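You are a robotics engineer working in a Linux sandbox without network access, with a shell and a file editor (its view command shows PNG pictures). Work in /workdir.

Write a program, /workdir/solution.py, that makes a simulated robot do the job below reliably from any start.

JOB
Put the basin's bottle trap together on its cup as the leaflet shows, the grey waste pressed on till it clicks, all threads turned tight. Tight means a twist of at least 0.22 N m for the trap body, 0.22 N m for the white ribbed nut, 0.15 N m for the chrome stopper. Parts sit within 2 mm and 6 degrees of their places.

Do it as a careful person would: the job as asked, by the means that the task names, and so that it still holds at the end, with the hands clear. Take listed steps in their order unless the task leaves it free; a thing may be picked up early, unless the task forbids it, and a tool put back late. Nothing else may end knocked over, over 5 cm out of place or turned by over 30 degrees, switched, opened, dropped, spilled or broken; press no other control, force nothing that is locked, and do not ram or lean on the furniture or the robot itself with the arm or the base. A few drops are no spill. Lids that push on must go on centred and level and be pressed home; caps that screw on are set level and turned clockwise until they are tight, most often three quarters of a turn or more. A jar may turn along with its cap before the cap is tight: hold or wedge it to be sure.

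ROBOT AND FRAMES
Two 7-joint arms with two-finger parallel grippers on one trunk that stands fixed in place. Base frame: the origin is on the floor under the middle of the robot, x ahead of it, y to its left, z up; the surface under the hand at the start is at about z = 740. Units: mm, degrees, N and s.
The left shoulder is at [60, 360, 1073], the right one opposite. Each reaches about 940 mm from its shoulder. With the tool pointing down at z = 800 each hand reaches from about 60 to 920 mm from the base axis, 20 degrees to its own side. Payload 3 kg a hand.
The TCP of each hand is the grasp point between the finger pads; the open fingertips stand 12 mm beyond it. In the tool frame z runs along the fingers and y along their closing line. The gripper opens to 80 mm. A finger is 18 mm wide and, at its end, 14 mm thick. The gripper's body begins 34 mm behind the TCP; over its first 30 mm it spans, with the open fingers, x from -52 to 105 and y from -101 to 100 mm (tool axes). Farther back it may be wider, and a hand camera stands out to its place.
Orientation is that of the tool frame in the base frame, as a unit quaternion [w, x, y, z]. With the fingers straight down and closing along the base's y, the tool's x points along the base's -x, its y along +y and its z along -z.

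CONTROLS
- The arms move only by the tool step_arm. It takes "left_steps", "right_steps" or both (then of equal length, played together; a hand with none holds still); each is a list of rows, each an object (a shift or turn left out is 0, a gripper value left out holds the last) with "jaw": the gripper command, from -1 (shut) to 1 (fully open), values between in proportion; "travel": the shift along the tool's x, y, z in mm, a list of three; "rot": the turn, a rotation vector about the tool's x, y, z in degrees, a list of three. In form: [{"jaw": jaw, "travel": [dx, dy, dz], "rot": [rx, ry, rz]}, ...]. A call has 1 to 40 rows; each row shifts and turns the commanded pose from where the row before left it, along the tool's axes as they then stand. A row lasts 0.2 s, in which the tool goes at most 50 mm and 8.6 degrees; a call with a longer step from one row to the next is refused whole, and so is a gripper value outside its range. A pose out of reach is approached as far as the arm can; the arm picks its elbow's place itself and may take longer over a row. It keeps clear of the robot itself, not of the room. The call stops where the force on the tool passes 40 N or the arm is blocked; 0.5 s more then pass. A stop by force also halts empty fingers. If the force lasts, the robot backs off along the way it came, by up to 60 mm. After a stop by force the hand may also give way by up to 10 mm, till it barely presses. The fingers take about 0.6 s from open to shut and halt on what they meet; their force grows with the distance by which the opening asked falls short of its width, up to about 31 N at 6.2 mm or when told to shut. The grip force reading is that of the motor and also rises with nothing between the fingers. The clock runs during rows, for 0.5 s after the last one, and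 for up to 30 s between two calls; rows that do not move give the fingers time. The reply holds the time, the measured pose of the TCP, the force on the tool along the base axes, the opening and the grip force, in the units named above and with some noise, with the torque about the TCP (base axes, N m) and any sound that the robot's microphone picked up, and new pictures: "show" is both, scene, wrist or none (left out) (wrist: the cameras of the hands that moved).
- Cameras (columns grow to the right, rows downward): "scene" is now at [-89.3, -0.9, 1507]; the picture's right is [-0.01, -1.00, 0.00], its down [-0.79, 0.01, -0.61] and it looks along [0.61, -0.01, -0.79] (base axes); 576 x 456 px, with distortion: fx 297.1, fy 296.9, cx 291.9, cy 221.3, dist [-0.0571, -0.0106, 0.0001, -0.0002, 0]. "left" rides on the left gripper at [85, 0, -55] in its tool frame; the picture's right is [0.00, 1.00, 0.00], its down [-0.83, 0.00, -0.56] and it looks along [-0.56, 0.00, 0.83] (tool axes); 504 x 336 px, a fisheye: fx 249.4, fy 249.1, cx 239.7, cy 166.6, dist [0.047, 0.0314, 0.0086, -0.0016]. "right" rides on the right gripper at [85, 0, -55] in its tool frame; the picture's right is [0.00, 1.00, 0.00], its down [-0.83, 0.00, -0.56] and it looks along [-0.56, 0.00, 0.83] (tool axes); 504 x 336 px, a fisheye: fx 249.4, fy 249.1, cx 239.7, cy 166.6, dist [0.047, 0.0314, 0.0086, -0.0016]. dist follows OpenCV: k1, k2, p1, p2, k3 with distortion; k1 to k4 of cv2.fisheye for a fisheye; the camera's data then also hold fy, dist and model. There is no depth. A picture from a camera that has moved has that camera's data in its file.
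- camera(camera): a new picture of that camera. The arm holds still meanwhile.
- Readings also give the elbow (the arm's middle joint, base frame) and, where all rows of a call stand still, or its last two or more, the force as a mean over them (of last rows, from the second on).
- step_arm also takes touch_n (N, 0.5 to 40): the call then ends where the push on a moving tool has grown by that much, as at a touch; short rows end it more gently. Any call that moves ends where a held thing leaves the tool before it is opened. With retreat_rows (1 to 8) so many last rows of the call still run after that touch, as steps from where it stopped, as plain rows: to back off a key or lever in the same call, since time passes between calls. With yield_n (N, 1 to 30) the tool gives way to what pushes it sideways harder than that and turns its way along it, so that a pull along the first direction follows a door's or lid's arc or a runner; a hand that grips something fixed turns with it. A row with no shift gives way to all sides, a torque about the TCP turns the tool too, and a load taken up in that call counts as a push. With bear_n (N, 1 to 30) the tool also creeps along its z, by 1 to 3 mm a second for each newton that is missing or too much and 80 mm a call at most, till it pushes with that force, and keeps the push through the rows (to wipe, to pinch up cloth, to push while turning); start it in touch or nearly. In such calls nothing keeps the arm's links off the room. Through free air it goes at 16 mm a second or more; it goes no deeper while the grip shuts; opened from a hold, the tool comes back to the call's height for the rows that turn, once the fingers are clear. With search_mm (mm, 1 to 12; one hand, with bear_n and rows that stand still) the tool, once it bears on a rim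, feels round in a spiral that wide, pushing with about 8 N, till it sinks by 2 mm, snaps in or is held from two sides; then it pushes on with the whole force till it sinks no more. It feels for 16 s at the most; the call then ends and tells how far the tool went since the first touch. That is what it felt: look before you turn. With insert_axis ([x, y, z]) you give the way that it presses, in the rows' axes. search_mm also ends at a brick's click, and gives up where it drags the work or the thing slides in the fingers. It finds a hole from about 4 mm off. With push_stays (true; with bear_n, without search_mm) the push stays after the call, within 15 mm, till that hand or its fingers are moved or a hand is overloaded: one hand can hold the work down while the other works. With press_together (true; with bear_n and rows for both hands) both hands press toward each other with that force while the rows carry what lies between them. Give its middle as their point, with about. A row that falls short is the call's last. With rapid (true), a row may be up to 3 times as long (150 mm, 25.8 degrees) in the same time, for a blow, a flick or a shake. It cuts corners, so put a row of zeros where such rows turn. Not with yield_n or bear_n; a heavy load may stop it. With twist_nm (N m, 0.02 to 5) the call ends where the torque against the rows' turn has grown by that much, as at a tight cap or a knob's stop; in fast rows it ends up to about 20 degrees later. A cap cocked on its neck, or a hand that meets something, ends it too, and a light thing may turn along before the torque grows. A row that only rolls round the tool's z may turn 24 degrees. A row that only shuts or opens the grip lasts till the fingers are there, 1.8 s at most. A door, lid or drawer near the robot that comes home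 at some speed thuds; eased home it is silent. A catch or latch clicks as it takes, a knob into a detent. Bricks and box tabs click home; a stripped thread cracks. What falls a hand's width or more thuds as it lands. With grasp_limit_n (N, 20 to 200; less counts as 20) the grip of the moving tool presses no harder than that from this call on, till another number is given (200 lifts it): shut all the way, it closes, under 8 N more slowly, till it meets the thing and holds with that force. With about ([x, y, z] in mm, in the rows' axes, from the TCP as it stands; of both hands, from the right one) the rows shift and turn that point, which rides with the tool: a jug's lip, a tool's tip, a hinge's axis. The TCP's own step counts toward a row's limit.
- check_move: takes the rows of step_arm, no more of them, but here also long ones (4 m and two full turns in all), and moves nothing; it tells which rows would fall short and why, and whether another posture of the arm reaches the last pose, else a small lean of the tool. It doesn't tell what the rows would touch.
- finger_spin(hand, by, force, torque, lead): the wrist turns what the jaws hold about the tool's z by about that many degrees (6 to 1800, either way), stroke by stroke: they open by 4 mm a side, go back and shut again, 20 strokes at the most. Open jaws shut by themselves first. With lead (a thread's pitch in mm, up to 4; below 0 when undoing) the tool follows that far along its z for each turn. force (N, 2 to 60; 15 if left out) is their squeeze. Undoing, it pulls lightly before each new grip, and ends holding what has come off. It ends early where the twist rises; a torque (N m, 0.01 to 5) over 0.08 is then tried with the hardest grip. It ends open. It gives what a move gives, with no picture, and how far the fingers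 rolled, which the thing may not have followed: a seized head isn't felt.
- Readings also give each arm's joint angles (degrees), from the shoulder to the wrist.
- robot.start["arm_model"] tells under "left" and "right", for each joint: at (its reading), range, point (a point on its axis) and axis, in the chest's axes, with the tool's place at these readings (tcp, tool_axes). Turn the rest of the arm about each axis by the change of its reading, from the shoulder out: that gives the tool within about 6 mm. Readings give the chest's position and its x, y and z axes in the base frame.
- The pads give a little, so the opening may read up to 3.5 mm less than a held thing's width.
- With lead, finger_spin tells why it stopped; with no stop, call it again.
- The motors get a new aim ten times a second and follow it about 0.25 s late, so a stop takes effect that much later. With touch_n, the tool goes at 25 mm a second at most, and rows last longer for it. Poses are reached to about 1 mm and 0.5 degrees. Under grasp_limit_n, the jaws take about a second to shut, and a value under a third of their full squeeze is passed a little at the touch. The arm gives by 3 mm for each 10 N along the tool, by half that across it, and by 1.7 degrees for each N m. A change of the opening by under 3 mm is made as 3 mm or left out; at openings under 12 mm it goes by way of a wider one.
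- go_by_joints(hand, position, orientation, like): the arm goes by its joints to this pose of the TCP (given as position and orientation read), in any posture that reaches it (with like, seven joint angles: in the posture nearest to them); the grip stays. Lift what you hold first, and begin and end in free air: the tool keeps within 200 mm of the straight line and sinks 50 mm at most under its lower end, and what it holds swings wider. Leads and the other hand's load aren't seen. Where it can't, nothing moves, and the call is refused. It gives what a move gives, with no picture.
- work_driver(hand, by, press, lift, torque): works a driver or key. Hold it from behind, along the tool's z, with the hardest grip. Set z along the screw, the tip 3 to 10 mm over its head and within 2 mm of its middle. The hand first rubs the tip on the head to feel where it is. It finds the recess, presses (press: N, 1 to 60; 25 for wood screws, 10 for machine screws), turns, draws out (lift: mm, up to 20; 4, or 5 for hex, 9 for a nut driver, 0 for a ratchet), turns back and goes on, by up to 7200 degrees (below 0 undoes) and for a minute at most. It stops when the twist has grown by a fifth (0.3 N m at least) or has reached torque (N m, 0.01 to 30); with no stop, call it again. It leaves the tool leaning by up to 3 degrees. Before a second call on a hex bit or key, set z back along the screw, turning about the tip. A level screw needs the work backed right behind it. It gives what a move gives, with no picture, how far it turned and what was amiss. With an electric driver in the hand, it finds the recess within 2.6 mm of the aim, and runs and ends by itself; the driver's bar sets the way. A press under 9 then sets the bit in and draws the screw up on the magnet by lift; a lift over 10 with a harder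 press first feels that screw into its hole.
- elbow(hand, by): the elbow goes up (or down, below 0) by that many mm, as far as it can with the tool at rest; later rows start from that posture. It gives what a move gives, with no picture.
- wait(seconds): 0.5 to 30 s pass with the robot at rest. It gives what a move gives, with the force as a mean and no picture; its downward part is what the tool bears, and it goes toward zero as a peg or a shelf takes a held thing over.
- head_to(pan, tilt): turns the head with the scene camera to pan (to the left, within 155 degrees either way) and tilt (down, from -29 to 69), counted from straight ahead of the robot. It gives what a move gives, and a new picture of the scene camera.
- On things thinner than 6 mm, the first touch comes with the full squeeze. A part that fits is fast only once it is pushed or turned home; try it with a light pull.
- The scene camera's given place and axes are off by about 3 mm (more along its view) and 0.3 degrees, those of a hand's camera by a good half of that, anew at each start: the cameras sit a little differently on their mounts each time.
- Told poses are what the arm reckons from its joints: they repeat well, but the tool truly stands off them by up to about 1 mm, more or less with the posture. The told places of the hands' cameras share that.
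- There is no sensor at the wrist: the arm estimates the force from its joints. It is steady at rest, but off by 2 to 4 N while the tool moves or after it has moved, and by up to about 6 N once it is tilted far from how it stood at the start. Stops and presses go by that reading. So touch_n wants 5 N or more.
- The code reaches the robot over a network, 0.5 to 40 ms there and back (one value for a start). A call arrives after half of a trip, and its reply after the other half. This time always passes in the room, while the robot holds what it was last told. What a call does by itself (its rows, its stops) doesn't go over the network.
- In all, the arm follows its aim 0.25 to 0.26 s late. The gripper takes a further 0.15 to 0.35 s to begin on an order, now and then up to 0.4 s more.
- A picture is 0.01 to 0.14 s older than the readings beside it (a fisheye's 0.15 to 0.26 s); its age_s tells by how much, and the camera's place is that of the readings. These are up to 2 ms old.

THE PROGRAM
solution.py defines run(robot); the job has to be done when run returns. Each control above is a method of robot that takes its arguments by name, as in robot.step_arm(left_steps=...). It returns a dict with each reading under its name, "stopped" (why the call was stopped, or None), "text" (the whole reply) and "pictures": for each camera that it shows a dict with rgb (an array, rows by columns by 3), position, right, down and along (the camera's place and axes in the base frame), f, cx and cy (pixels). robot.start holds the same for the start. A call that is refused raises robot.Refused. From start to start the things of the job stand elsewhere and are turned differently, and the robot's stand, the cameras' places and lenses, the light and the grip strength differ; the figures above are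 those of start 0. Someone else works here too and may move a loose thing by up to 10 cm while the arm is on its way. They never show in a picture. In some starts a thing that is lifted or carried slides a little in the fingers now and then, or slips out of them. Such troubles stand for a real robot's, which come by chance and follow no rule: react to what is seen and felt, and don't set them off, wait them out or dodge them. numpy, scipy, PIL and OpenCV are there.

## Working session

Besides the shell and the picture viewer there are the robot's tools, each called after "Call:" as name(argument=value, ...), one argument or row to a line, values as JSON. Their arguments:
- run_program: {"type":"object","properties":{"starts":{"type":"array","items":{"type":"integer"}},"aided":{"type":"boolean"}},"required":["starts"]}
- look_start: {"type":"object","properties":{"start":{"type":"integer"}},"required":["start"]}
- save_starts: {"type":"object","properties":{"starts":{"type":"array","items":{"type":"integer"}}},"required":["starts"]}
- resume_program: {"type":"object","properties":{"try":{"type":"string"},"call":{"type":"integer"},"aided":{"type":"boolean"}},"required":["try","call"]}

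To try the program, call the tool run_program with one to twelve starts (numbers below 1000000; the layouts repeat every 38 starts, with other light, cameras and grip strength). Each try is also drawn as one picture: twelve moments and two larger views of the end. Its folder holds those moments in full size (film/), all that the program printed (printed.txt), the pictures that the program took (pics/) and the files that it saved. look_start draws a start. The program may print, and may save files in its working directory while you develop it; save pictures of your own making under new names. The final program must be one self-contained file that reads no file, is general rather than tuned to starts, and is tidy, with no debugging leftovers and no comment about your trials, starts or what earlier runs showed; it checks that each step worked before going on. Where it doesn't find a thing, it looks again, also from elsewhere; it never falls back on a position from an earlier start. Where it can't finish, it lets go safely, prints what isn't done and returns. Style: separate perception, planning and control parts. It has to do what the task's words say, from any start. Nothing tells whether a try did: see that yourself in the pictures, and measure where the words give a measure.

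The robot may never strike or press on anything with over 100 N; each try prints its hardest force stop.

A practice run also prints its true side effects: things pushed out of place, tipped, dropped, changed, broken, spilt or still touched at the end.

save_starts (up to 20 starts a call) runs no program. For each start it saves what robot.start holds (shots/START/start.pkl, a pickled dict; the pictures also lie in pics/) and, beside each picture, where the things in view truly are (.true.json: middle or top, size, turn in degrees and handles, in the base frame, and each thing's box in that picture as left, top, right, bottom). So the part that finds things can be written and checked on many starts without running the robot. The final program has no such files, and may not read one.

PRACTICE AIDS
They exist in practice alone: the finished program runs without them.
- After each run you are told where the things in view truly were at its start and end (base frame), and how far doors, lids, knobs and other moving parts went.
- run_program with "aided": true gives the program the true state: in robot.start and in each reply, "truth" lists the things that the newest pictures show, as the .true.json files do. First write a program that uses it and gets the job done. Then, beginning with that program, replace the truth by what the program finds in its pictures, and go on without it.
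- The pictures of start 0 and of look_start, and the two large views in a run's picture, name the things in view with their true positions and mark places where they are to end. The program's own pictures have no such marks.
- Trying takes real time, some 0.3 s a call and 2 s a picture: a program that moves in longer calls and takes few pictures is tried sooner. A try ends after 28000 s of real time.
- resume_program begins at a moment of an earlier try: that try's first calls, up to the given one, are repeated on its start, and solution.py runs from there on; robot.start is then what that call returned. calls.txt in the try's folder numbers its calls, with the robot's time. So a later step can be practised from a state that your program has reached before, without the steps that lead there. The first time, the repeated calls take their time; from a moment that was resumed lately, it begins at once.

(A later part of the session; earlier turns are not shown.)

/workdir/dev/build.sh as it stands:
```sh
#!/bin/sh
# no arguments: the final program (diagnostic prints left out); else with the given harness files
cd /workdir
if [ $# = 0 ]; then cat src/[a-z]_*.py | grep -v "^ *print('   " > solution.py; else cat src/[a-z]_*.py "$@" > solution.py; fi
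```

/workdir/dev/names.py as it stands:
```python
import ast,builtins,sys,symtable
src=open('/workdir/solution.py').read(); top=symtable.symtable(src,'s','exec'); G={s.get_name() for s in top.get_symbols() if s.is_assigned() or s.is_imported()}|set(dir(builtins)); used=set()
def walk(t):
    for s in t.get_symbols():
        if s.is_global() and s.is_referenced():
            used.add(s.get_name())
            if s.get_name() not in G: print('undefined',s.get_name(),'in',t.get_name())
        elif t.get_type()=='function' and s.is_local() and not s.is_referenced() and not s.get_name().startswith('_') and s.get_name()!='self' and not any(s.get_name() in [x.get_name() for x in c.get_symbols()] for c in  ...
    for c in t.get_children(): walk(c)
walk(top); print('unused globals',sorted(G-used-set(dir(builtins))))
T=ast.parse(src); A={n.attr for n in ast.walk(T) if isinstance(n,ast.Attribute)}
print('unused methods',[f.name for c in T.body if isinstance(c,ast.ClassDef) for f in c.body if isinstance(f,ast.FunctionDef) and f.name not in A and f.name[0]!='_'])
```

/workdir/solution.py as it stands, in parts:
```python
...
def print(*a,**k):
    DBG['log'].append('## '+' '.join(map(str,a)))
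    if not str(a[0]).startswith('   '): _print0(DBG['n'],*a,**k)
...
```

```bash
cd /workdir && cat src/c_planning.py
```

```text
# ======================================================================
# Planning
# ======================================================================

NEAREST = 220             # how far ahead of the trunk's axis a travelling hand stays


@dataclass
class Plan:
    cost: float
    tool: np.ndarray          # the pose that the tool is to take
    joints: np.ndarray        # the posture in which the arm arrives there, or at a stand-off before it


class Kinematics:
    """Forward and inverse kinematics of one arm, for many postures at once."""

    def __init__(self, model, chest):
        self.zero = np.array(model['at'])
        self.low, self.high = np.array(model['range']).T
        self.low[3] = max(self.low[3], 35)    # keeps the elbow short of full stretch
        self.points = carry(chest, np.array(model['point']))
        axes = np.array(model['axis']) @ chest[:3, :3].T
        self.axes = axes / norm(axes)[:, None]
        self.cross = np.array([np.cross(np.eye(3), axis) for axis in self.axes])
        tool = shift(*model['tcp'])
        tool[:3, :3] = Rotation.from_matrix(np.array(model['tool_axes']).T).as_matrix()
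        self.tool = chest @ tool

    def forward(self, joints):
        """Tool poses, and a point on and the direction of each joint's axis."""
        angles = np.radians(joints - self.zero)[:, :, None, None]
        turns = np.eye(3) + np.sin(angles) * self.cross + (1 - np.cos(angles)) * (self.cross @ self.cross)
        link = np.tile(np.eye(4), (len(joints), 1, 1))
        points, axes = np.empty((2, len(joints), 7, 3))
        for j in range(7):
            points[:, j] = link[:, :3, :3] @ self.points[j] + link[:, :3, 3]
            axes[:, j] = link[:, :3, :3] @ self.axes[j]
            link[:, :3, :3] = link[:, :3, :3] @ turns[:, j]
            link[:, :3, 3] = points[:, j] - link[:, :3, :3] @ self.points[j]
        return link @ self.tool, points, axes

    def solve(self, targets, joints, rounds=40):
        """Postures near `joints` for the target poses, and which of them get there."""
        joints = np.array(np.broadcast_to(joints, (len(targets), 7)), float)
        middle, half = (self.low + self.high) / 2, (self.high - self.low) / 2
        for left in range(rounds, -1, -1):
            tools, points, axes = self.forward(joints)
            twist = Rotation.from_matrix(targets[:, :3, :3] @ tools[:, :3, :3].transpose(0, 2, 1))
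            error = np.c_[(targets[:, :3, 3] - tools[:, :3, 3]) / 300, twist.as_rotvec()][..., None]
            if not left:
                break
            columns = np.concatenate([np.cross(axes, tools[:, None, :3, 3] - points) / 300, axes], 2)
            jacobian = columns.transpose(0, 2, 1)
            ease = -np.radians(joints) * [0, 0, 0.25, 0, 0.05, 0, 0] - 0.5 * ((joints - middle) / half) ** 7
            ease = ease[..., None] * (left > 8)
            step = (ease + columns @ np.linalg.solve(jacobian @ columns + 2e-3 * np.eye(6),
                                                     error - jacobian @ ease))[..., 0]
            step *= np.minimum(1, 0.4 / (abs(step).max(1, keepdims=True) + 1e-9))
            joints = np.clip(joints + np.degrees(step), self.low + 5, self.high - 5)
        return joints, norm(error[..., 0]) < 2e-3

    def strain(self, joints):
        """How awkward postures are: near limits, stretched out or with the elbow swung aside."""
        room = np.minimum(joints - self.low, self.high - joints)
        return ((np.maximum(25 - room, 0) ** 2).sum(-1) / 200 + (joints[..., 2] / 60) ** 2
                + (np.maximum(65 - joints[..., 3], 0) / 15) ** 2
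                + (np.maximum(20 - joints[..., 5], 0) / 10) ** 2)

    def reserve(self, joints):
        """How far the last joint lets the tool roll on in the sense that tightens a thread."""
        last = joints[..., 6]
        return self.high[6] - last if self.axes[6] @ self.tool[:3, 2] > 0 else last - self.low[6]

    def postures(self, targets):
        """The easiest posture for each target pose and its strain (infinite out of reach)."""
        seeds = np.array([[0, 15, 0, 110, 0, 55, roll] for roll in (-160, -45, 70)], float)
        joints, reached = self.solve(np.repeat(targets, len(seeds), 0), np.tile(seeds, (len(targets), 1)))
        strain = np.where(reached, self.strain(joints), np.inf).reshape(len(targets), -1)
        best = np.arange(len(targets)) * len(seeds) + strain.argmin(1)
        return joints[best], strain.min(1)

    def arm_balls(self, joints):
        """Middles and radii of balls that cover the forearm and the wrist."""
        _, points, axes = self.forward(joints)
        elbow, wrist = points[:, 3], points[:, 5]
        middles = [wrist + share * (elbow - wrist) for share in (0, 0.25, 0.5, 0.75, 1)]
        middles += [wrist + 65 * side * axes[:, 5] for side in (-1, 1)]
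        return np.stack(middles, 1), np.array([65, 70, 70, 70, 75, 55, 55], float)


def room_of(distance, poses, balls):
    """The least free space round the balls at each pose, by a distance function."""
    return (distance(carry(poses, balls[:, :3])) - balls[:, 3]).min(-1)


def arm_room(world, kinematics, joints):
    middles, radii = kinematics.arm_balls(joints)
    return (world.distance(middles) - radii).min(-1)


def plan_look(world, hand, target, distance, elevations=(75, 60), headings=steps(12), unlike=()):
    """A Plan for a free view of the target, or None.

    `unlike` are views that the new one should lie well to the side of.
    """
    cameras = np.array([shift(*target) @ turn(Z, heading) @ turn(Y, 90 + elevation) @ turn(Z, 90)
                        @ shift(z=-distance) for elevation in elevations for heading in headings])
    tools = cameras @ turn(X, -6) @ inverse(hand.mount)
    sight = target + (cameras[:, None, :3, 3] - target) * np.linspace(75 / distance, 1, 8)[:, None]
    cost = np.maximum(35 - world.things_distance(sight).min(1), 0) / 5
    for view in unlike:
        cost += np.interp(norm(cameras[:, :3, 3] - view.eye) / distance, (0, 0.3, 0.75), (40, 5.5, 0))
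    cost[room_of(world.distance, tools, hand.balls()) < 25] = np.inf
    joints, strain = hand.kinematics.postures(tools)
    cost += strain + norm(joints - hand.joints) / 150
    cost[arm_room(world, hand.kinematics, joints) < 25] = np.inf
    best = cost.argmin()
    return Plan(cost[best], tools[best], joints[best]) if np.isfinite(cost[best]) else None


def plan_rest(world, hand):
    """Tool pose and posture for an idle hand: up, back, and as far aside as the wall allows."""
    spots = np.array([[380, aside if hand.side == 'left' else -aside, 1150.0] for aside in range(520, 200, -20)])
    goal = shift(*spots[np.argmax(world.wall_distance(spots) > 150)]) @ TOOL_DOWN
    return goal, hand.kinematics.postures(goal[None])[0][0]


def plan_escape(world, hand):
    """The nearby pose with the most room to which a hemmed-in hand can go straight."""
    offsets = np.vstack([0 * Z, 60 * Z, circle(60, 0, 12), circle(45, 40, 12)])
    ends = moved(hand.pose, offsets)
    joints, reached = hand.kinematics.solve(ends, hand.joints)
    room = room_of(world.distance, np.linspace(hand.pose, ends, 7), hand.balls())
    free = reached & (room.min(0) > min(room[0, 0] - 2, 10))
    return ends[np.where(free, room[-1] + np.minimum(arm_room(world, hand.kinematics, joints), 25), -np.inf).argmax()]


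def ways_out(world, hand, pose, joints):
    """(length, pose, posture) for the ends of the free, straight ways up or back from a pose."""
    kinematics, balls = hand.kinematics, hand.balls()
    ways, back = [(40, 0), (80, 0), (130, 0), (190, 0), (260, 0), (150, 100)], -X
    if tilt_of(pose) < 115:
        ways, back = ways + [(0, 70), (20, 140), (80, 140)], -pose[:3, 2]
    offsets = np.array(ways) @ [Z, back]
    postures = kinematics.solve(moved(pose, offsets), joints)[0]
    ends, least = kinematics.forward(postures)[0], min(room_of(world.distance, pose, balls) - 6, 6)
    return [(0, pose, joints)] + [
        (norm(offset), end, posture) for offset, end, posture in zip(offsets, ends, postures)
        if norm((end - pose)[:3, 3] - offset) < 80
        and room_of(world.distance, kinematics.forward(np.linspace(joints, posture, 8))[0], balls).min() > least]


def room_wanted(world, hand, goal, path):
    """The free space that a hand should have at each pose of a way: less near ends that are tight themselves."""
    ends = np.array([hand.pose, goal])
    from_ends = norm(path[..., None, :3, 3] - ends[:, :3, 3])
    return np.minimum((room_of(world.distance, ends, hand.balls()) - 4 + from_ends / 6).min(-1), 25)


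def ease_of(world, hand, goal, goal_joints, postures):
    """How much room an arm has along a part of its way to a goal, as a share of what it should have."""
    path = hand.kinematics.forward(postures)[0]
    if path[:, 0, 3].min() < min(NEAREST, hand.pose[0, 3] - 20, goal[0, 3] - 20):
        return 0.0
    wanted = np.maximum(room_wanted(world, hand, goal, path), 8)
    first, last, *between = arm_room(world, hand.kinematics, np.vstack([hand.joints, goal_joints, postures]))
    return min((room_of(world.distance, path, hand.balls()) / wanted).min(),
               1 + (min(between) - min(first, last, 15)) / 15)


def plan_route(world, hand, goal, goal_joints):
    """How an empty hand gets to a pose: (pose to swing from, pose and posture to swing to), or None.

    The bits before and after the swing are straight lines. A swing is fast, so it must not come
    down to a height at which something might stand unseen.
    """
    kinematics, balls = hand.kinematics, hand.balls()
    pairs = itertools.product(ways_out(world, hand, hand.pose, hand.joints), ways_out(world, hand, goal, goal_joints))
    tight = []
    for (_, start, start_joints), (_, end, end_joints) in sorted(pairs, key=lambda pair: pair[0][0] + pair[1][0]):
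        swing = np.linspace(start_joints, end_joints, 40)
        path = kinematics.forward(swing)[0]
        lowest = room_of(altitude, path, balls)
        sunk = np.maximum.accumulate(lowest) - lowest
        if ((sunk < 25) | (room_of(world.headroom, path, balls) > 10)).all():
            ease = ease_of(world, hand, goal, goal_joints, swing)
            if ease >= 1:
                return start, end, end_joints
            if ease > 0.5:
                tight.append((ease, (start, end, end_joints)))
    return max(tight, key=lambda route: route[0])[1] if tight else None


def plan_carry(world, hand, goal, goal_joints):
    """How a hand with a load gets to a pose, no higher than it must: (poses, postures) along the way, or None."""
    kinematics, balls, middle = hand.kinematics, hand.balls(), hand.load.middle[None]
    seeds, lifts = np.linspace(hand.joints, goal_joints, 25), np.arange(0, 320, 20.0)
    line = np.linspace(carry(hand.pose, middle)[0], carry(goal, middle)[0], 25)
    line[:, 2] = line[:, 2].min()
    level = kinematics.forward(seeds)[0]
    level = moved(level, line - carry(level, middle)[:, 0])
    aside = np.sin(np.linspace(0, np.pi, 25))[:, None] * turn(Z, heading_of(line[-1] - line[0]))[:3, 1]
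    ways = []
    for bend in (0, 70, -70, 140, -140):
        poses = np.array([moved(level, bend * aside + lift * Z) for lift in lifts])
        free = room_of(world.distance, poses, balls) > room_wanted(world, hand, goal, poses)
        free = free[:-2] & free[1:-1] & free[2:]
        if free.any(0).all():
            rise = (lifts[free.argmax(0)] - 25 * np.maximum(abs(np.arange(25)[:, None] - np.arange(25)) - 1, 0)).max(1)
            astray = np.maximum(world.past_board(line + bend * aside) + 40, 0)
            ways.append((np.mean(rise + 3 * astray) + abs(bend) / 4, moved(poses[0], rise[:, None] * Z)))
    for _, path in sorted(ways, key=lambda way: way[0]):
        postures, reached = kinematics.solve(path, seeds)
        smooth = reached[1:].all() and abs(np.diff(postures, axis=0)).max() < 40
        if smooth and ease_of(world, hand, goal, goal_joints, postures) > 0.5:
            return path, postures
    return None


def plan_detour(world, hand, goal, goal_joints):
    """A roundabout way to a pose, by two of many scattered postures: (poses, postures) along it, or None."""
    kinematics, chance = hand.kinematics, np.random.default_rng(0)
    seeds = hand.joints + chance.uniform(-0.3, 1.3, (160, 1)).clip(0, 1) * (goal_joints - hand.joints)
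    stops, reached = kinematics.solve(moved(kinematics.forward(seeds)[0], chance.normal(60 * Z, 110, (160, 3))), seeds)

    def leg(start, end):
        return np.linspace(start, end, 6 + int(abs((end - start) / [1, 1, 1, 1, 2, 2, 4]).max() / 2))

    def free(start, end):
        return ease_of(world, hand, goal, goal_joints, leg(start, end)) > 0.7

    firsts = [stop for stop in stops[reached] if free(hand.joints, stop)]
    lasts = [stop for stop in stops[reached] if free(stop, goal_joints)]
    ways = sorted(([hand.joints, first, last, goal_joints] for first in firsts for last in lasts),
                  key=lambda way: norm(np.diff(way, axis=0)[:, :6]).sum())
    for way in ways[:300]:
        if free(*way[1:3]):
            postures = np.vstack([leg(*ends)[1:] for ends in itertools.pairwise(way)])
            return kinematics.forward(postures)[0], postures
    return None


def can_reach(world, hand, plan, roundabout=False):
    """Whether the hand has a free way to where it waits for a Plan."""
    planner = plan_detour if roundabout else plan_carry if hand.load else plan_route
    return planner(world, hand, hand.kinematics.forward(plan.joints[None])[0][0], plan.joints) is not None
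```

```bash
cd /workdir && cat src/c_plans.py
```

```text
FINGER_COUNT = len(finger_balls(0))
MOST_LEAN = 52                # of the tool, when it picks a part up or sets it down
STAND_OFF = 55                # how far back along the tool a hand waits before it grips
HOLDER_STAND_OFF = 130
AIM_ASIDE = 45                # where the trap stands, along the tool's x, to be seen past the fingers
REGRIP_COST = 25


def lean_of(tools):
    return 180 - tilt_of(tools)


def awkwardness(tools):
    """The cost of gripping with the tool leaning, or with one finger lower than the other."""
    return (lean_of(tools) / 25) ** 2 + (tools[..., 2, 1] / 0.12) ** 2


def crowding(world, tools, balls, but=()):
    """The cost of having things close to the hand at each pose; infinite where it would hit one."""
    room = room_of(lambda points: world.things_distance(points, but), tools, balls)
    return np.where(room < 4, np.inf, (np.maximum(22 - room, 0) / 7) ** 2)


def grazing(floor_distance, tools, balls, give=0):
    """The cost of having the hand close to the floor at each pose; infinite where it dips in by more than `give`."""
    fingers, palm = (room_of(floor_distance, tools, some) for some in np.split(balls, [FINGER_COUNT]))
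    cost = (np.maximum(15 - palm, 0) / 4) ** 2 + np.maximum(-fingers, 0) ** 2 / 2
    return np.where((fingers + give > 0.3) & (palm + give > 5), cost, np.inf)


def unlikeness(tools, other):
    """How much tool poses differ from another: 1 for 30 mm, or for 20 degrees."""
    return norm(norm((tools - other) * [2, 2, 2, 1 / 30]))


def ranked_plans(world, hand, tools, costs, stand_offs, apart=1.0):
    """Plans for those of some tool poses that the arm can take: the cheaper ones first, and no two much alike."""
    kinematics, ranked, given = hand.kinematics, np.argsort(costs)[:np.isfinite(costs).sum()], []
    for first in range(0, min(len(ranked), 1000), 100):
        batch = ranked[first:first + 100]
        joints, strain = kinematics.postures(tools[batch])
        waiting, reached = kinematics.solve(stand_offs[batch], joints)
        room = np.minimum(arm_room(world, kinematics, joints), arm_room(world, kinematics, waiting))
        total = np.where(reached & (room > 10), costs[batch] + strain + kinematics.strain(waiting), np.inf)
        for best in np.argsort(total)[:np.isfinite(total).sum()]:
            tool = tools[batch[best]]
            if all(unlikeness(tool, other) > apart for other in given):
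                given.append(tool)
                yield Plan(total[best], tool, waiting[best])


def restings(name, grips, opening, give=0):
    """For each grip: the best pose in which to set the part on a floor at height 0, and what that costs."""
    shape, balls = SHAPES[name], hand_balls(opening)
    poses, costs = np.zeros(grips.shape), np.full(len(grips), np.inf)
    tilts = REST_TILTS[name] + (65,) * PARTS[name].ring       # a ring that is let go leaning falls flat
    for tilt, roll in itertools.product(tilts, (-90, 90) if name == 'body' else steps(36)):
        pose = turn(Y, tilt) @ turn(Z, roll) @ shift(*-shape.middle)
        pose = moved(pose, -carry(pose, shape.hull)[:, 2].min() * Z)
        tools = pose @ grips
        cost = tilt / 3 + awkwardness(tools) + np.where(lean_of(tools) < MOST_LEAN + give, 0, np.inf)
        cost[cost < costs] += grazing(altitude, tools[cost < costs], balls, give)
        poses[cost < costs], costs = pose, np.minimum(cost, costs)
    return poses, costs


@functools.cache
def grip_choices(name):
    """The ways to grip a part, and what each costs in further handling.

    A straight grip is best. Any other serves to set the part down more upright or more freely.
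    """
    part = PARTS[name]
    slanted = [shift(y=part.aside) @ turn(Y, slant) @ shift(z=part.grip - part.pivot) @ TOOL_DOWN
               for slant in np.arange(-180, 180, 7.5)]
    grips = np.array([handle @ turn(Z, heading) @ grip for handle in (shift(z=part.pivot), *part.spare_handles)
                      for heading in steps(36) for grip in slanted])
    grips = grips[np.min([room_of(SHAPES[name].distance, grips @ shift(z=-back), hand_balls(part.opening))
                          for back in (0, 15, 35)], 0) > 0.5]
    costs = restings(name, grips, part.opening)[1] + REGRIP_COST * (lean_of(grips) > 1)
    return grips[np.isfinite(costs)], costs[np.isfinite(costs)]


def with_handy_top(thing):
    """A thing that is alike at both ends, with the higher or nearer end taken for its top."""
    if thing.pose[:3, 2] @ (2 * Z - X) > 0:
        return thing
    return Thing(thing.shape, thing.pose @ shift(z=thing.shape.height) @ turn(Y, 180))


def grip_plans(world, hand, name, tools, costs, opening):
    """Plans for those of some grips on a part for which there is room where it lies, the best first."""
    balls = hand_balls(opening)
    fair = (lean_of(tools) < MOST_LEAN) & (abs(tools[:, 2, 1]) < 0.45)
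    tools, costs = tools[fair], (costs + awkwardness(tools))[fair] + grazing(world.floor_distance, tools[fair], balls)
    tools, costs = tools[np.isfinite(costs)], costs[np.isfinite(costs)]
    costs += sum(10 * (unlikeness(tools, misgrip) < 2) for misgrip in world.misgrips)
    for back in (0, 15, 35, STAND_OFF):
        costs += crowding(world, tools @ shift(z=-back), balls, but=[name]) / 4
        costs += crowding(world, moved(tools, back * Z), balls, but=[name]) / 4
    return ranked_plans(world, hand, tools, costs, tools @ shift(z=-STAND_OFF))


def pick_plans(world, hand, name):
    """Plans for gripping a part so that it can be fitted, or set down better."""
    grips, costs = grip_choices(name)
    if name == 'body':
        costs = costs + 2 * (1 + grips[:, 0, 0])      # its outlet is best kept out of the camera's view
    return grip_plans(world, hand, name, world.things[name].pose @ grips, costs, PARTS[name].opening)


def foot_plans(world, hand, name):
    """Plans for gripping a part by its foot, if it lies upside down."""
    pose, part = world.things[name].pose, by_foot(name)
    slants, headings = np.array(list(itertools.product(range(-36, 37, 12), steps(36)))).T
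    tools = np.array([pose @ turn(Z, heading) @ turn(Y, slant) @ shift(z=part.grip - abs(slant) / 8)
                      for slant, heading in zip(slants, headings)])
    return grip_plans(world, hand, name, tools, abs(slants) / 2, part.opening) if lean_of(pose) < MOST_LEAN else ()


def pinch_plans(world, hand, name):
    """Plans for pinching a hemmed-in part across its girth, if only with the fingers' corners."""
    thing, opening = world.things[name], by_girth(name).opening
    length, fingers = thing.shape.height, finger_balls(opening)
    widest = max(thing.shape.pieces[0].tubes, key=lambda tube: tube[1])
    heights = [np.mean(widest[2:])] + ([0.15 * length, 0.6 * length] if length > 51 else [])
    tools = thing.pose @ np.array([shift(z=height) @ turn(Z, heading) @ turn(Y, slant) @ shift(z=-6)
                                   for height in heights for heading in steps(36) for slant in steps(36)])
    tools = moved(tools, np.maximum(1.2 - room_of(world.floor_distance, tools, fingers), 0)[:, None] * Z)
    tools = tools[np.min([room_of(thing.distance, tools @ shift(z=-back), hand_balls(opening))
                          for back in (0, 15, 35)], 0) > 1]
    return grip_plans(world, hand, name, tools, 0, opening)


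def first_in_reach(world, hand, plans):
    """The first of the Plans to which the hand has a direct way, or else a roundabout one; or None."""
    plans, spare = itertools.tee(plans)
    direct = (plan for plan in itertools.islice(plans, 12) if can_reach(world, hand, plan))
    roundabout = (plan for plan in itertools.islice(spare, 3) if can_reach(world, hand, plan, roundabout=True))
    return next(itertools.chain(direct, roundabout), None)


def board_spots(world, margin, spacing):
    return plan_grid(world.board, BOARD_HALF - margin, spacing).reshape(-1, 3)


def edge_risk(world, spots):
    """The cost of working toward the table's front edge, over which a part could roll."""
    return (np.minimum((spots - world.board[:3, 3]) @ world.board[:3, 0], 0) / 45) ** 2


def plan_lift(world, hand):
    """The poses by which a gripped part is lifted. From near the table's edge it is first brought in, low."""
    balls, middle = hand.balls(), carry(hand.pose, hand.load.middle[None])
    low = moved(hand.commanded, (6 + max(BOARD_Z - room_of(altitude, hand.pose, balls), 0)) * Z)
    ends = moved(low, np.vstack([0 * Z, *(circle(radius, 0, 24) for radius in (20, 40, 70, 100, 130, 170))]))
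    tops = moved(ends, (STAND_OFF - 6) * Z)
    paths = np.concatenate([np.linspace(low, ends, 16), np.linspace(ends, tops, 5)])
    room = room_of(world.things_distance, paths, balls).min(0)
    joints, reached = hand.kinematics.solve(ends, hand.joints)
    free = reached & (room >= min(room[0] - 1, 12)) & (room_of(world.floor_distance, paths, balls).min(0) > 3)
    costs = edge_risk(world, middle + (ends - low)[:, :3, 3]) + norm((ends - low)[:, :3, 3]) / 50
    costs += hand.kinematics.strain(joints) / 3
    best = np.where(free & (arm_room(world, hand.kinematics, joints) > 10), costs, np.inf).argmin()
    return low, ends[best], tops[best]


def elbow_room(world, spots):
    """How far spots on the board are from everything that stands up from it."""
    distances = [world.things_distance(spots + height * Z) for height in (5, 30, 80)]
    return np.min(distances + [rails.distance(spots) for rails in world.rails], 0)


def overshadowing(traps, height, parts):
    """The cost of having a trap of that height close to the wrist when a part is picked up."""
    wrists = parts - 0.25 * height * X
    return (np.maximum(70 + 0.55 * height - norm((wrists - traps)[..., :2]), 0) / 25) ** 2


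def stretch_to(hand, points):
    """The strain of pointing the tool down at each of the points; infinite out of reach."""
    return hand.kinematics.postures(np.array([shift(*point) @ TOOL_DOWN for point in points]))[1]


def plan_work_spots(world, hands):
    """Spots on the board with their costs for building the trap: in easy reach of both hands, with room round them."""
    spots = board_spots(world, 50, 20)
    spots = spots[abs(spots[:, 1]) < 200]
    costs = (np.maximum(100 - elbow_room(world, spots), 0) / 15) ** 2 + (spots[:, 1] / 120) ** 2
    costs += 2 * edge_risk(world, spots)
    height = 0
    for name, part in PARTS.items():
        if name in world.things:
            costs += overshadowing(spots, height, world.things[name].middle)
        height = max(height, part.seat + SHAPES[name].height)
    return spots, costs + sum(stretch_to(hand, spots + [AIM_ASIDE, 0, 270]) for hand in hands)


def plan_slide(world, hands):
    """The shift along the board that takes the trap to the best work spot with nothing in the way."""
    place, world = world.things['cup'].pose[:3, 3], world.but_with('cup', None)
    spots, costs = plan_work_spots(world, hands)
    room = elbow_room(world, np.linspace(place, spots, 12))
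    costs = np.where(room.min(0) > min(room[0, 0] - 3, 66), costs + norm(spots - place) / 200, np.inf)
    return (spots[costs.argmin()] - place) * np.isfinite(costs.min())


def plan_spare_spots(world, hand, pickers):
    """Spots on the board with their costs for setting the held part down, in reach of one of the pickers."""
    reach = hand.load.shape.reach
    spots = board_spots(world, 15 + reach * 0.8, 35)
    room = elbow_room(world, spots) - reach
    costs = (np.maximum(60 - room, 0) / 25) ** 2 + norm(spots - hand.pose[:3, 3]) / 200 + edge_risk(world, spots)
    costs += np.min([stretch_to(picker, spots + 100 * Z) for picker in pickers], 0)
    if 'cup' in world.things:
        costs += overshadowing(world.things['cup'].middle, world.things['cup'].shape.height, spots)
    return spots, np.where(room > 0, costs, np.inf)


def plan_set_down(world, hand, name, spots, spot_costs, pickers=()):
    """The Plan for resting the held part on one of the spots, or None.

    If there are `pickers`, one of those hands is to get a good grip on it there.
    """
    grip, balls, back = inverse(hand.load.pose), hand_balls(hand.gripped.opening), shift(z=-STAND_OFF)
    (resting,), (cost,) = restings(name, grip[None], hand.gripped.opening, give=10)
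    order = np.argsort(spot_costs)[:60]
    poses = np.array([shift(*spots[i]) @ turn(Z, heading) @ resting for i in order for heading in steps(18)])
    tools = poses @ grip
    costs = cost + np.repeat(spot_costs[order], 18) + crowding(world, tools, hand.balls())
    costs += norm((tools - hand.pose)[:, :3, 0]) + 3 * poses[:, 0, 2]     # a lying part's top should face the robot
    for away in (tools, tools @ back, moved(tools, STAND_OFF * Z)):
        costs += crowding(world, away, balls) / 2
    plans = ranked_plans(world, hand, tools, costs, moved(tools, STAND_OFF * Z), apart=2.2 if pickers else 1.0)
    plans = (plan for plan in plans if hand.kinematics.solve(plan.tool[None] @ back, plan.joints)[1].all())
    if not pickers:
        return first_in_reach(world, hand, plans)

    def with_next_pick(plan):
        then = world.but_with(name, Thing(hand.load.shape, plan.tool @ hand.load.pose))
        picks = [next(pick_plans(then, picker, name), None) for picker in pickers]
        return plan.cost + 2 * min([pick.cost for pick in picks if pick], default=200)

    plans = sorted(itertools.islice(plans, 24 if tilt_of(resting) > 1 else 6), key=with_next_pick)
    return first_in_reach(world, hand, plans)


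def plan_hand_over(world, giver, taker, name):
    """The Plans by which two hands meet in the air, so that the taker gets a straight grip on the part; or None."""
    part, world = PARTS[name], world.but_with(name, None)
    across = -90 if giver.side == 'left' else 90
    ways = [turn(Z, across + veer) @ turn(Y, 90) @ turn(Z, roll) for veer in (-25, 0, 25) for roll in (135, 225)]
    tools = np.array([moved(way, spot + height * Z)
                      for spot in board_spots(world, 70, 70) for height in (150, 230, 340) for way in ways])
    costs = (tools[:, 2, 3] - BOARD_Z) / 50 + (tools[:, 1, 3] / 120) ** 2 + edge_risk(world, tools[:, :3, 3])
    grips = [giver.load.pose @ turn(Z, heading) @ shift(z=part.grip) @ TOOL_DOWN for heading in steps(36)]
    grips = np.array(sorted(grips, key=lambda grip: abs(grip[1, 1]))[:2])     # with the fingers across the giver's
    back = shift(z=-STAND_OFF)

    def roomy(poses):
        room = np.minimum(*(room_of(world.distance, some, hand_balls(80)) for some in (poses, poses @ back)))
        return np.where(room > 25, 0, np.inf)

    for give in itertools.islice(ranked_plans(world, giver, tools, costs + roomy(tools), tools, apart=0), 300):
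        takes = give.tool @ grips
        for take in ranked_plans(world, taker, takes, roomy(takes), takes @ back):
            if take.cost < 5 and can_reach(world, giver, give) and can_reach(world, taker, take):
                return give, take
    return None


WOUND_UP, MIDWAY, RUN_OUT = 299, 164, 29      # the last joint's reserve in the course of a stroke
STROKE = WOUND_UP - RUN_OUT
TIGHTENING_TURN = 45
# Heights over the cup's foot at which the trap can be held against the twist on each thread.
HOLDS = {'body': (18, 26), 'nut': (26, 50, 65, 71), 'stopper': (26, 50, 71, 85, 167)}


@dataclass
class Hold:
    """How one hand keeps the trap still from the side while the other tightens a part from above."""
    plan: Plan                # the holder's
    lift: float               # how far the trap must be lifted for the holder to fit
    spin: float               # how far it must first be turned clockwise, to get its outlet out of the way
    roll: float = 0.0         # of the upper hand before it grips


def plan_over(world, hand, height, grip, reserve=MIDWAY, headings=steps(24), aside=0):
    """The Plan for a grip on something that high on the trap, with about that reserve to roll on; or None.

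    The hand is to arrive that far `aside`, back along the tool's x.
    """
    kinematics = hand.kinematics
    tools = np.array([world.things['cup'].pose @ shift(z=height) @ turn(Z, heading) @ grip for heading in headings])
    joints, costs = kinematics.postures(tools)
    waiting, reached = kinematics.solve(tools @ shift(-aside), joints)
    costs += np.where(reached, abs(kinematics.reserve(joints) - reserve) / 60, np.inf)
    costs += crowding(world, tools, hand.balls(), but=['cup'])
    best = costs.argmin()
    return Plan(costs[best], tools[best], waiting[best]) if np.isfinite(costs[best]) else None


def room_between(holder_tool, tops, name):
    """The room between the holder and the hand that tightens a part, for each of the poses at which that may start."""
    balls, top_balls = hand_balls(80), hand_balls(PARTS[name].opening)
    middles = carry(holder_tool, balls[:, :3])
    swept = tops[:, None] @ [turn(Z, degrees) for degrees in np.linspace(0, TIGHTENING_TURN, 4)]
    return room_of(lambda points: (norm(points[..., None, :] - middles) - balls[:, 3]).min(-1), swept, top_balls).min(1)


@functools.cache
def side_grips(name):
    """Grips by which the trap can be held while that part is tightened, their costs, and the spins they need."""
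    top = shift(z=PARTS[name].seat + PARTS[name].grip) @ TOOL_DOWN
    tops = np.array([top @ turn(Z, roll) for roll in steps(24)])
    kinds = [shift(z=height) @ turn(Y, 90 + pitch) @ turn(Z, roll) @ shift(z=-3)
             for height in HOLDS[name] for pitch in (0, 3.5, 7, 14, 21) for roll in (0, 180)]
    kinds = np.array([kind for kind in kinds if room_between(kind, tops, name).max() > 14])
    grips = np.array([turn(Z, heading) @ kinds for heading in steps(24)])
    room = np.min([room_of(built(name).distance, grips @ shift(z=-back), hand_balls(gap))
                   for back, gap in ((0, 68), (0, 80), (25, 80), (50, 80))], 0)
    swing = range(-1, 5 if name == 'body' else 2)     # in steps of heading: the outlet turns with the body
    room = np.min([np.roll(room, -step, 0) for step in swing], 0)
    spins = np.r_[0, 60:270:15]
    rooms = np.array([np.roll(room, -spin // 15, 0) for spin in spins])
    rooms[1:] = np.min([np.roll(rooms[1:], step, 1) for step in (-1, 0, 1)], 0)
    costs = np.where(rooms > 3, np.maximum(6 - rooms, 0) + np.sqrt(spins / 6)[:, None, None], np.inf)
    fair = np.isfinite(costs.min(0))
    return grips[fair], costs.min(0)[fair], spins[costs.argmin(0)][fair]


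def holds(world, holder, name, may_spin):
    """The Holds that a hand can take while that part is tightened. A trap that is lifted may fall, so low ones lead."""
    trap, balls = world.things['cup'], hand_balls(80)
    world = world.but_with('cup', trap)
    grips, grip_costs, spins = side_grips(name)
    for lift in (0, 12, 24, 37, 45, 60, 80, 100, 130):
        tools = moved(trap.pose, lift * Z) @ grips
        costs = grip_costs + sum(crowding(world, tools @ shift(z=-back), balls, but=['cup'])
                                 for back in np.linspace(0, HOLDER_STAND_OFF, 5)) / 3
        costs[room_of(world.floor_distance, tools, balls) < 10] = np.inf
        costs[tools[:, 1, 2] * (1 if holder.side == 'right' else -1) < 0.1] = np.inf
        costs[(spins > 0) & (not may_spin)] = np.inf
        for plan in ranked_plans(world, holder, tools, costs, tools @ shift(z=-HOLDER_STAND_OFF), apart=0):
            spin = spins[unlikeness(tools, plan.tool).argmin()]
            if plan.cost < 12 + 4 * (spin > 0):
                yield Hold(plan, lift, spin)


def hold_cost(world, holder, name, may_spin):
    hold = next(holds(world, holder, name, may_spin), None)
    return hold.lift / 4 + hold.plan.cost / 2 if hold else 50


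def plan_hold(world, hand, holder, name, may_spin):
    """The best Hold to which the holder has a way, with the other hand now round the part; or None."""
    shared = copy.copy(world)
    rolls = hand.reserve - np.arange(WOUND_UP, RUN_OUT + TIGHTENING_TURN, -7.5)
    top = placed(hand.pose, carry(world.things['cup'].pose, (PARTS[name].seat + PARTS[name].grip) * Z[None])[0])
    tops = np.array([top @ turn(Z, roll) for roll in rolls])
    for hold in holds(world, holder, name, may_spin):
        room = room_between(moved(hold.plan.tool, -hold.lift * Z), tops, name)
        shared.idle_arm = hand.bulk(rolls[room.argmax()])
        if room.max() > 13 and can_reach(shared, holder, hold.plan):
            return replace(hold, roll=rolls[room.argmax()])
    return None
```

```bash
cd /workdir && sh dev/build.sh && python -c "import ast,sys; ast.parse(open('solution.py').read()); import solution; print('ok')" && python dev/names.py | head -20; grep -n "print(\|open(\|pickle" solution.py; wc -l solution.py; awk 'length>120' solution.py | head; cp solution.py dev/final_066.py; rm -rf __pycache__
```

```text
ok
unused local .0 in genexpr
unused local cut in crown
unused local .0 in genexpr
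unused local .0 in genexpr
unused local .0 in genexpr
unused local .0 in genexpr
unused local .0 in genexpr
unused local .0 in genexpr
unused local clear in edge_maps
unused local .0 in genexpr
unused local colour in colour_maps
unused local shape in grounded
unused local .0 in genexpr
unused local .0 in genexpr
unused local middle in sightings
unused local others in find_parts
unused local options in find_parts
unused local .0 in genexpr
unused local .0 in genexpr
unused local .0 in genexpr
2467:                print(f'While fitting the {PARTS[name].title}: {trouble}.')
2487:                print(f'While withdrawing: {trouble}.')
2494:        print('The trap is put together.')
2497:        print(f'Stopped, because {trouble}. Not fitted: {missing}.')
2499 solution.py
```

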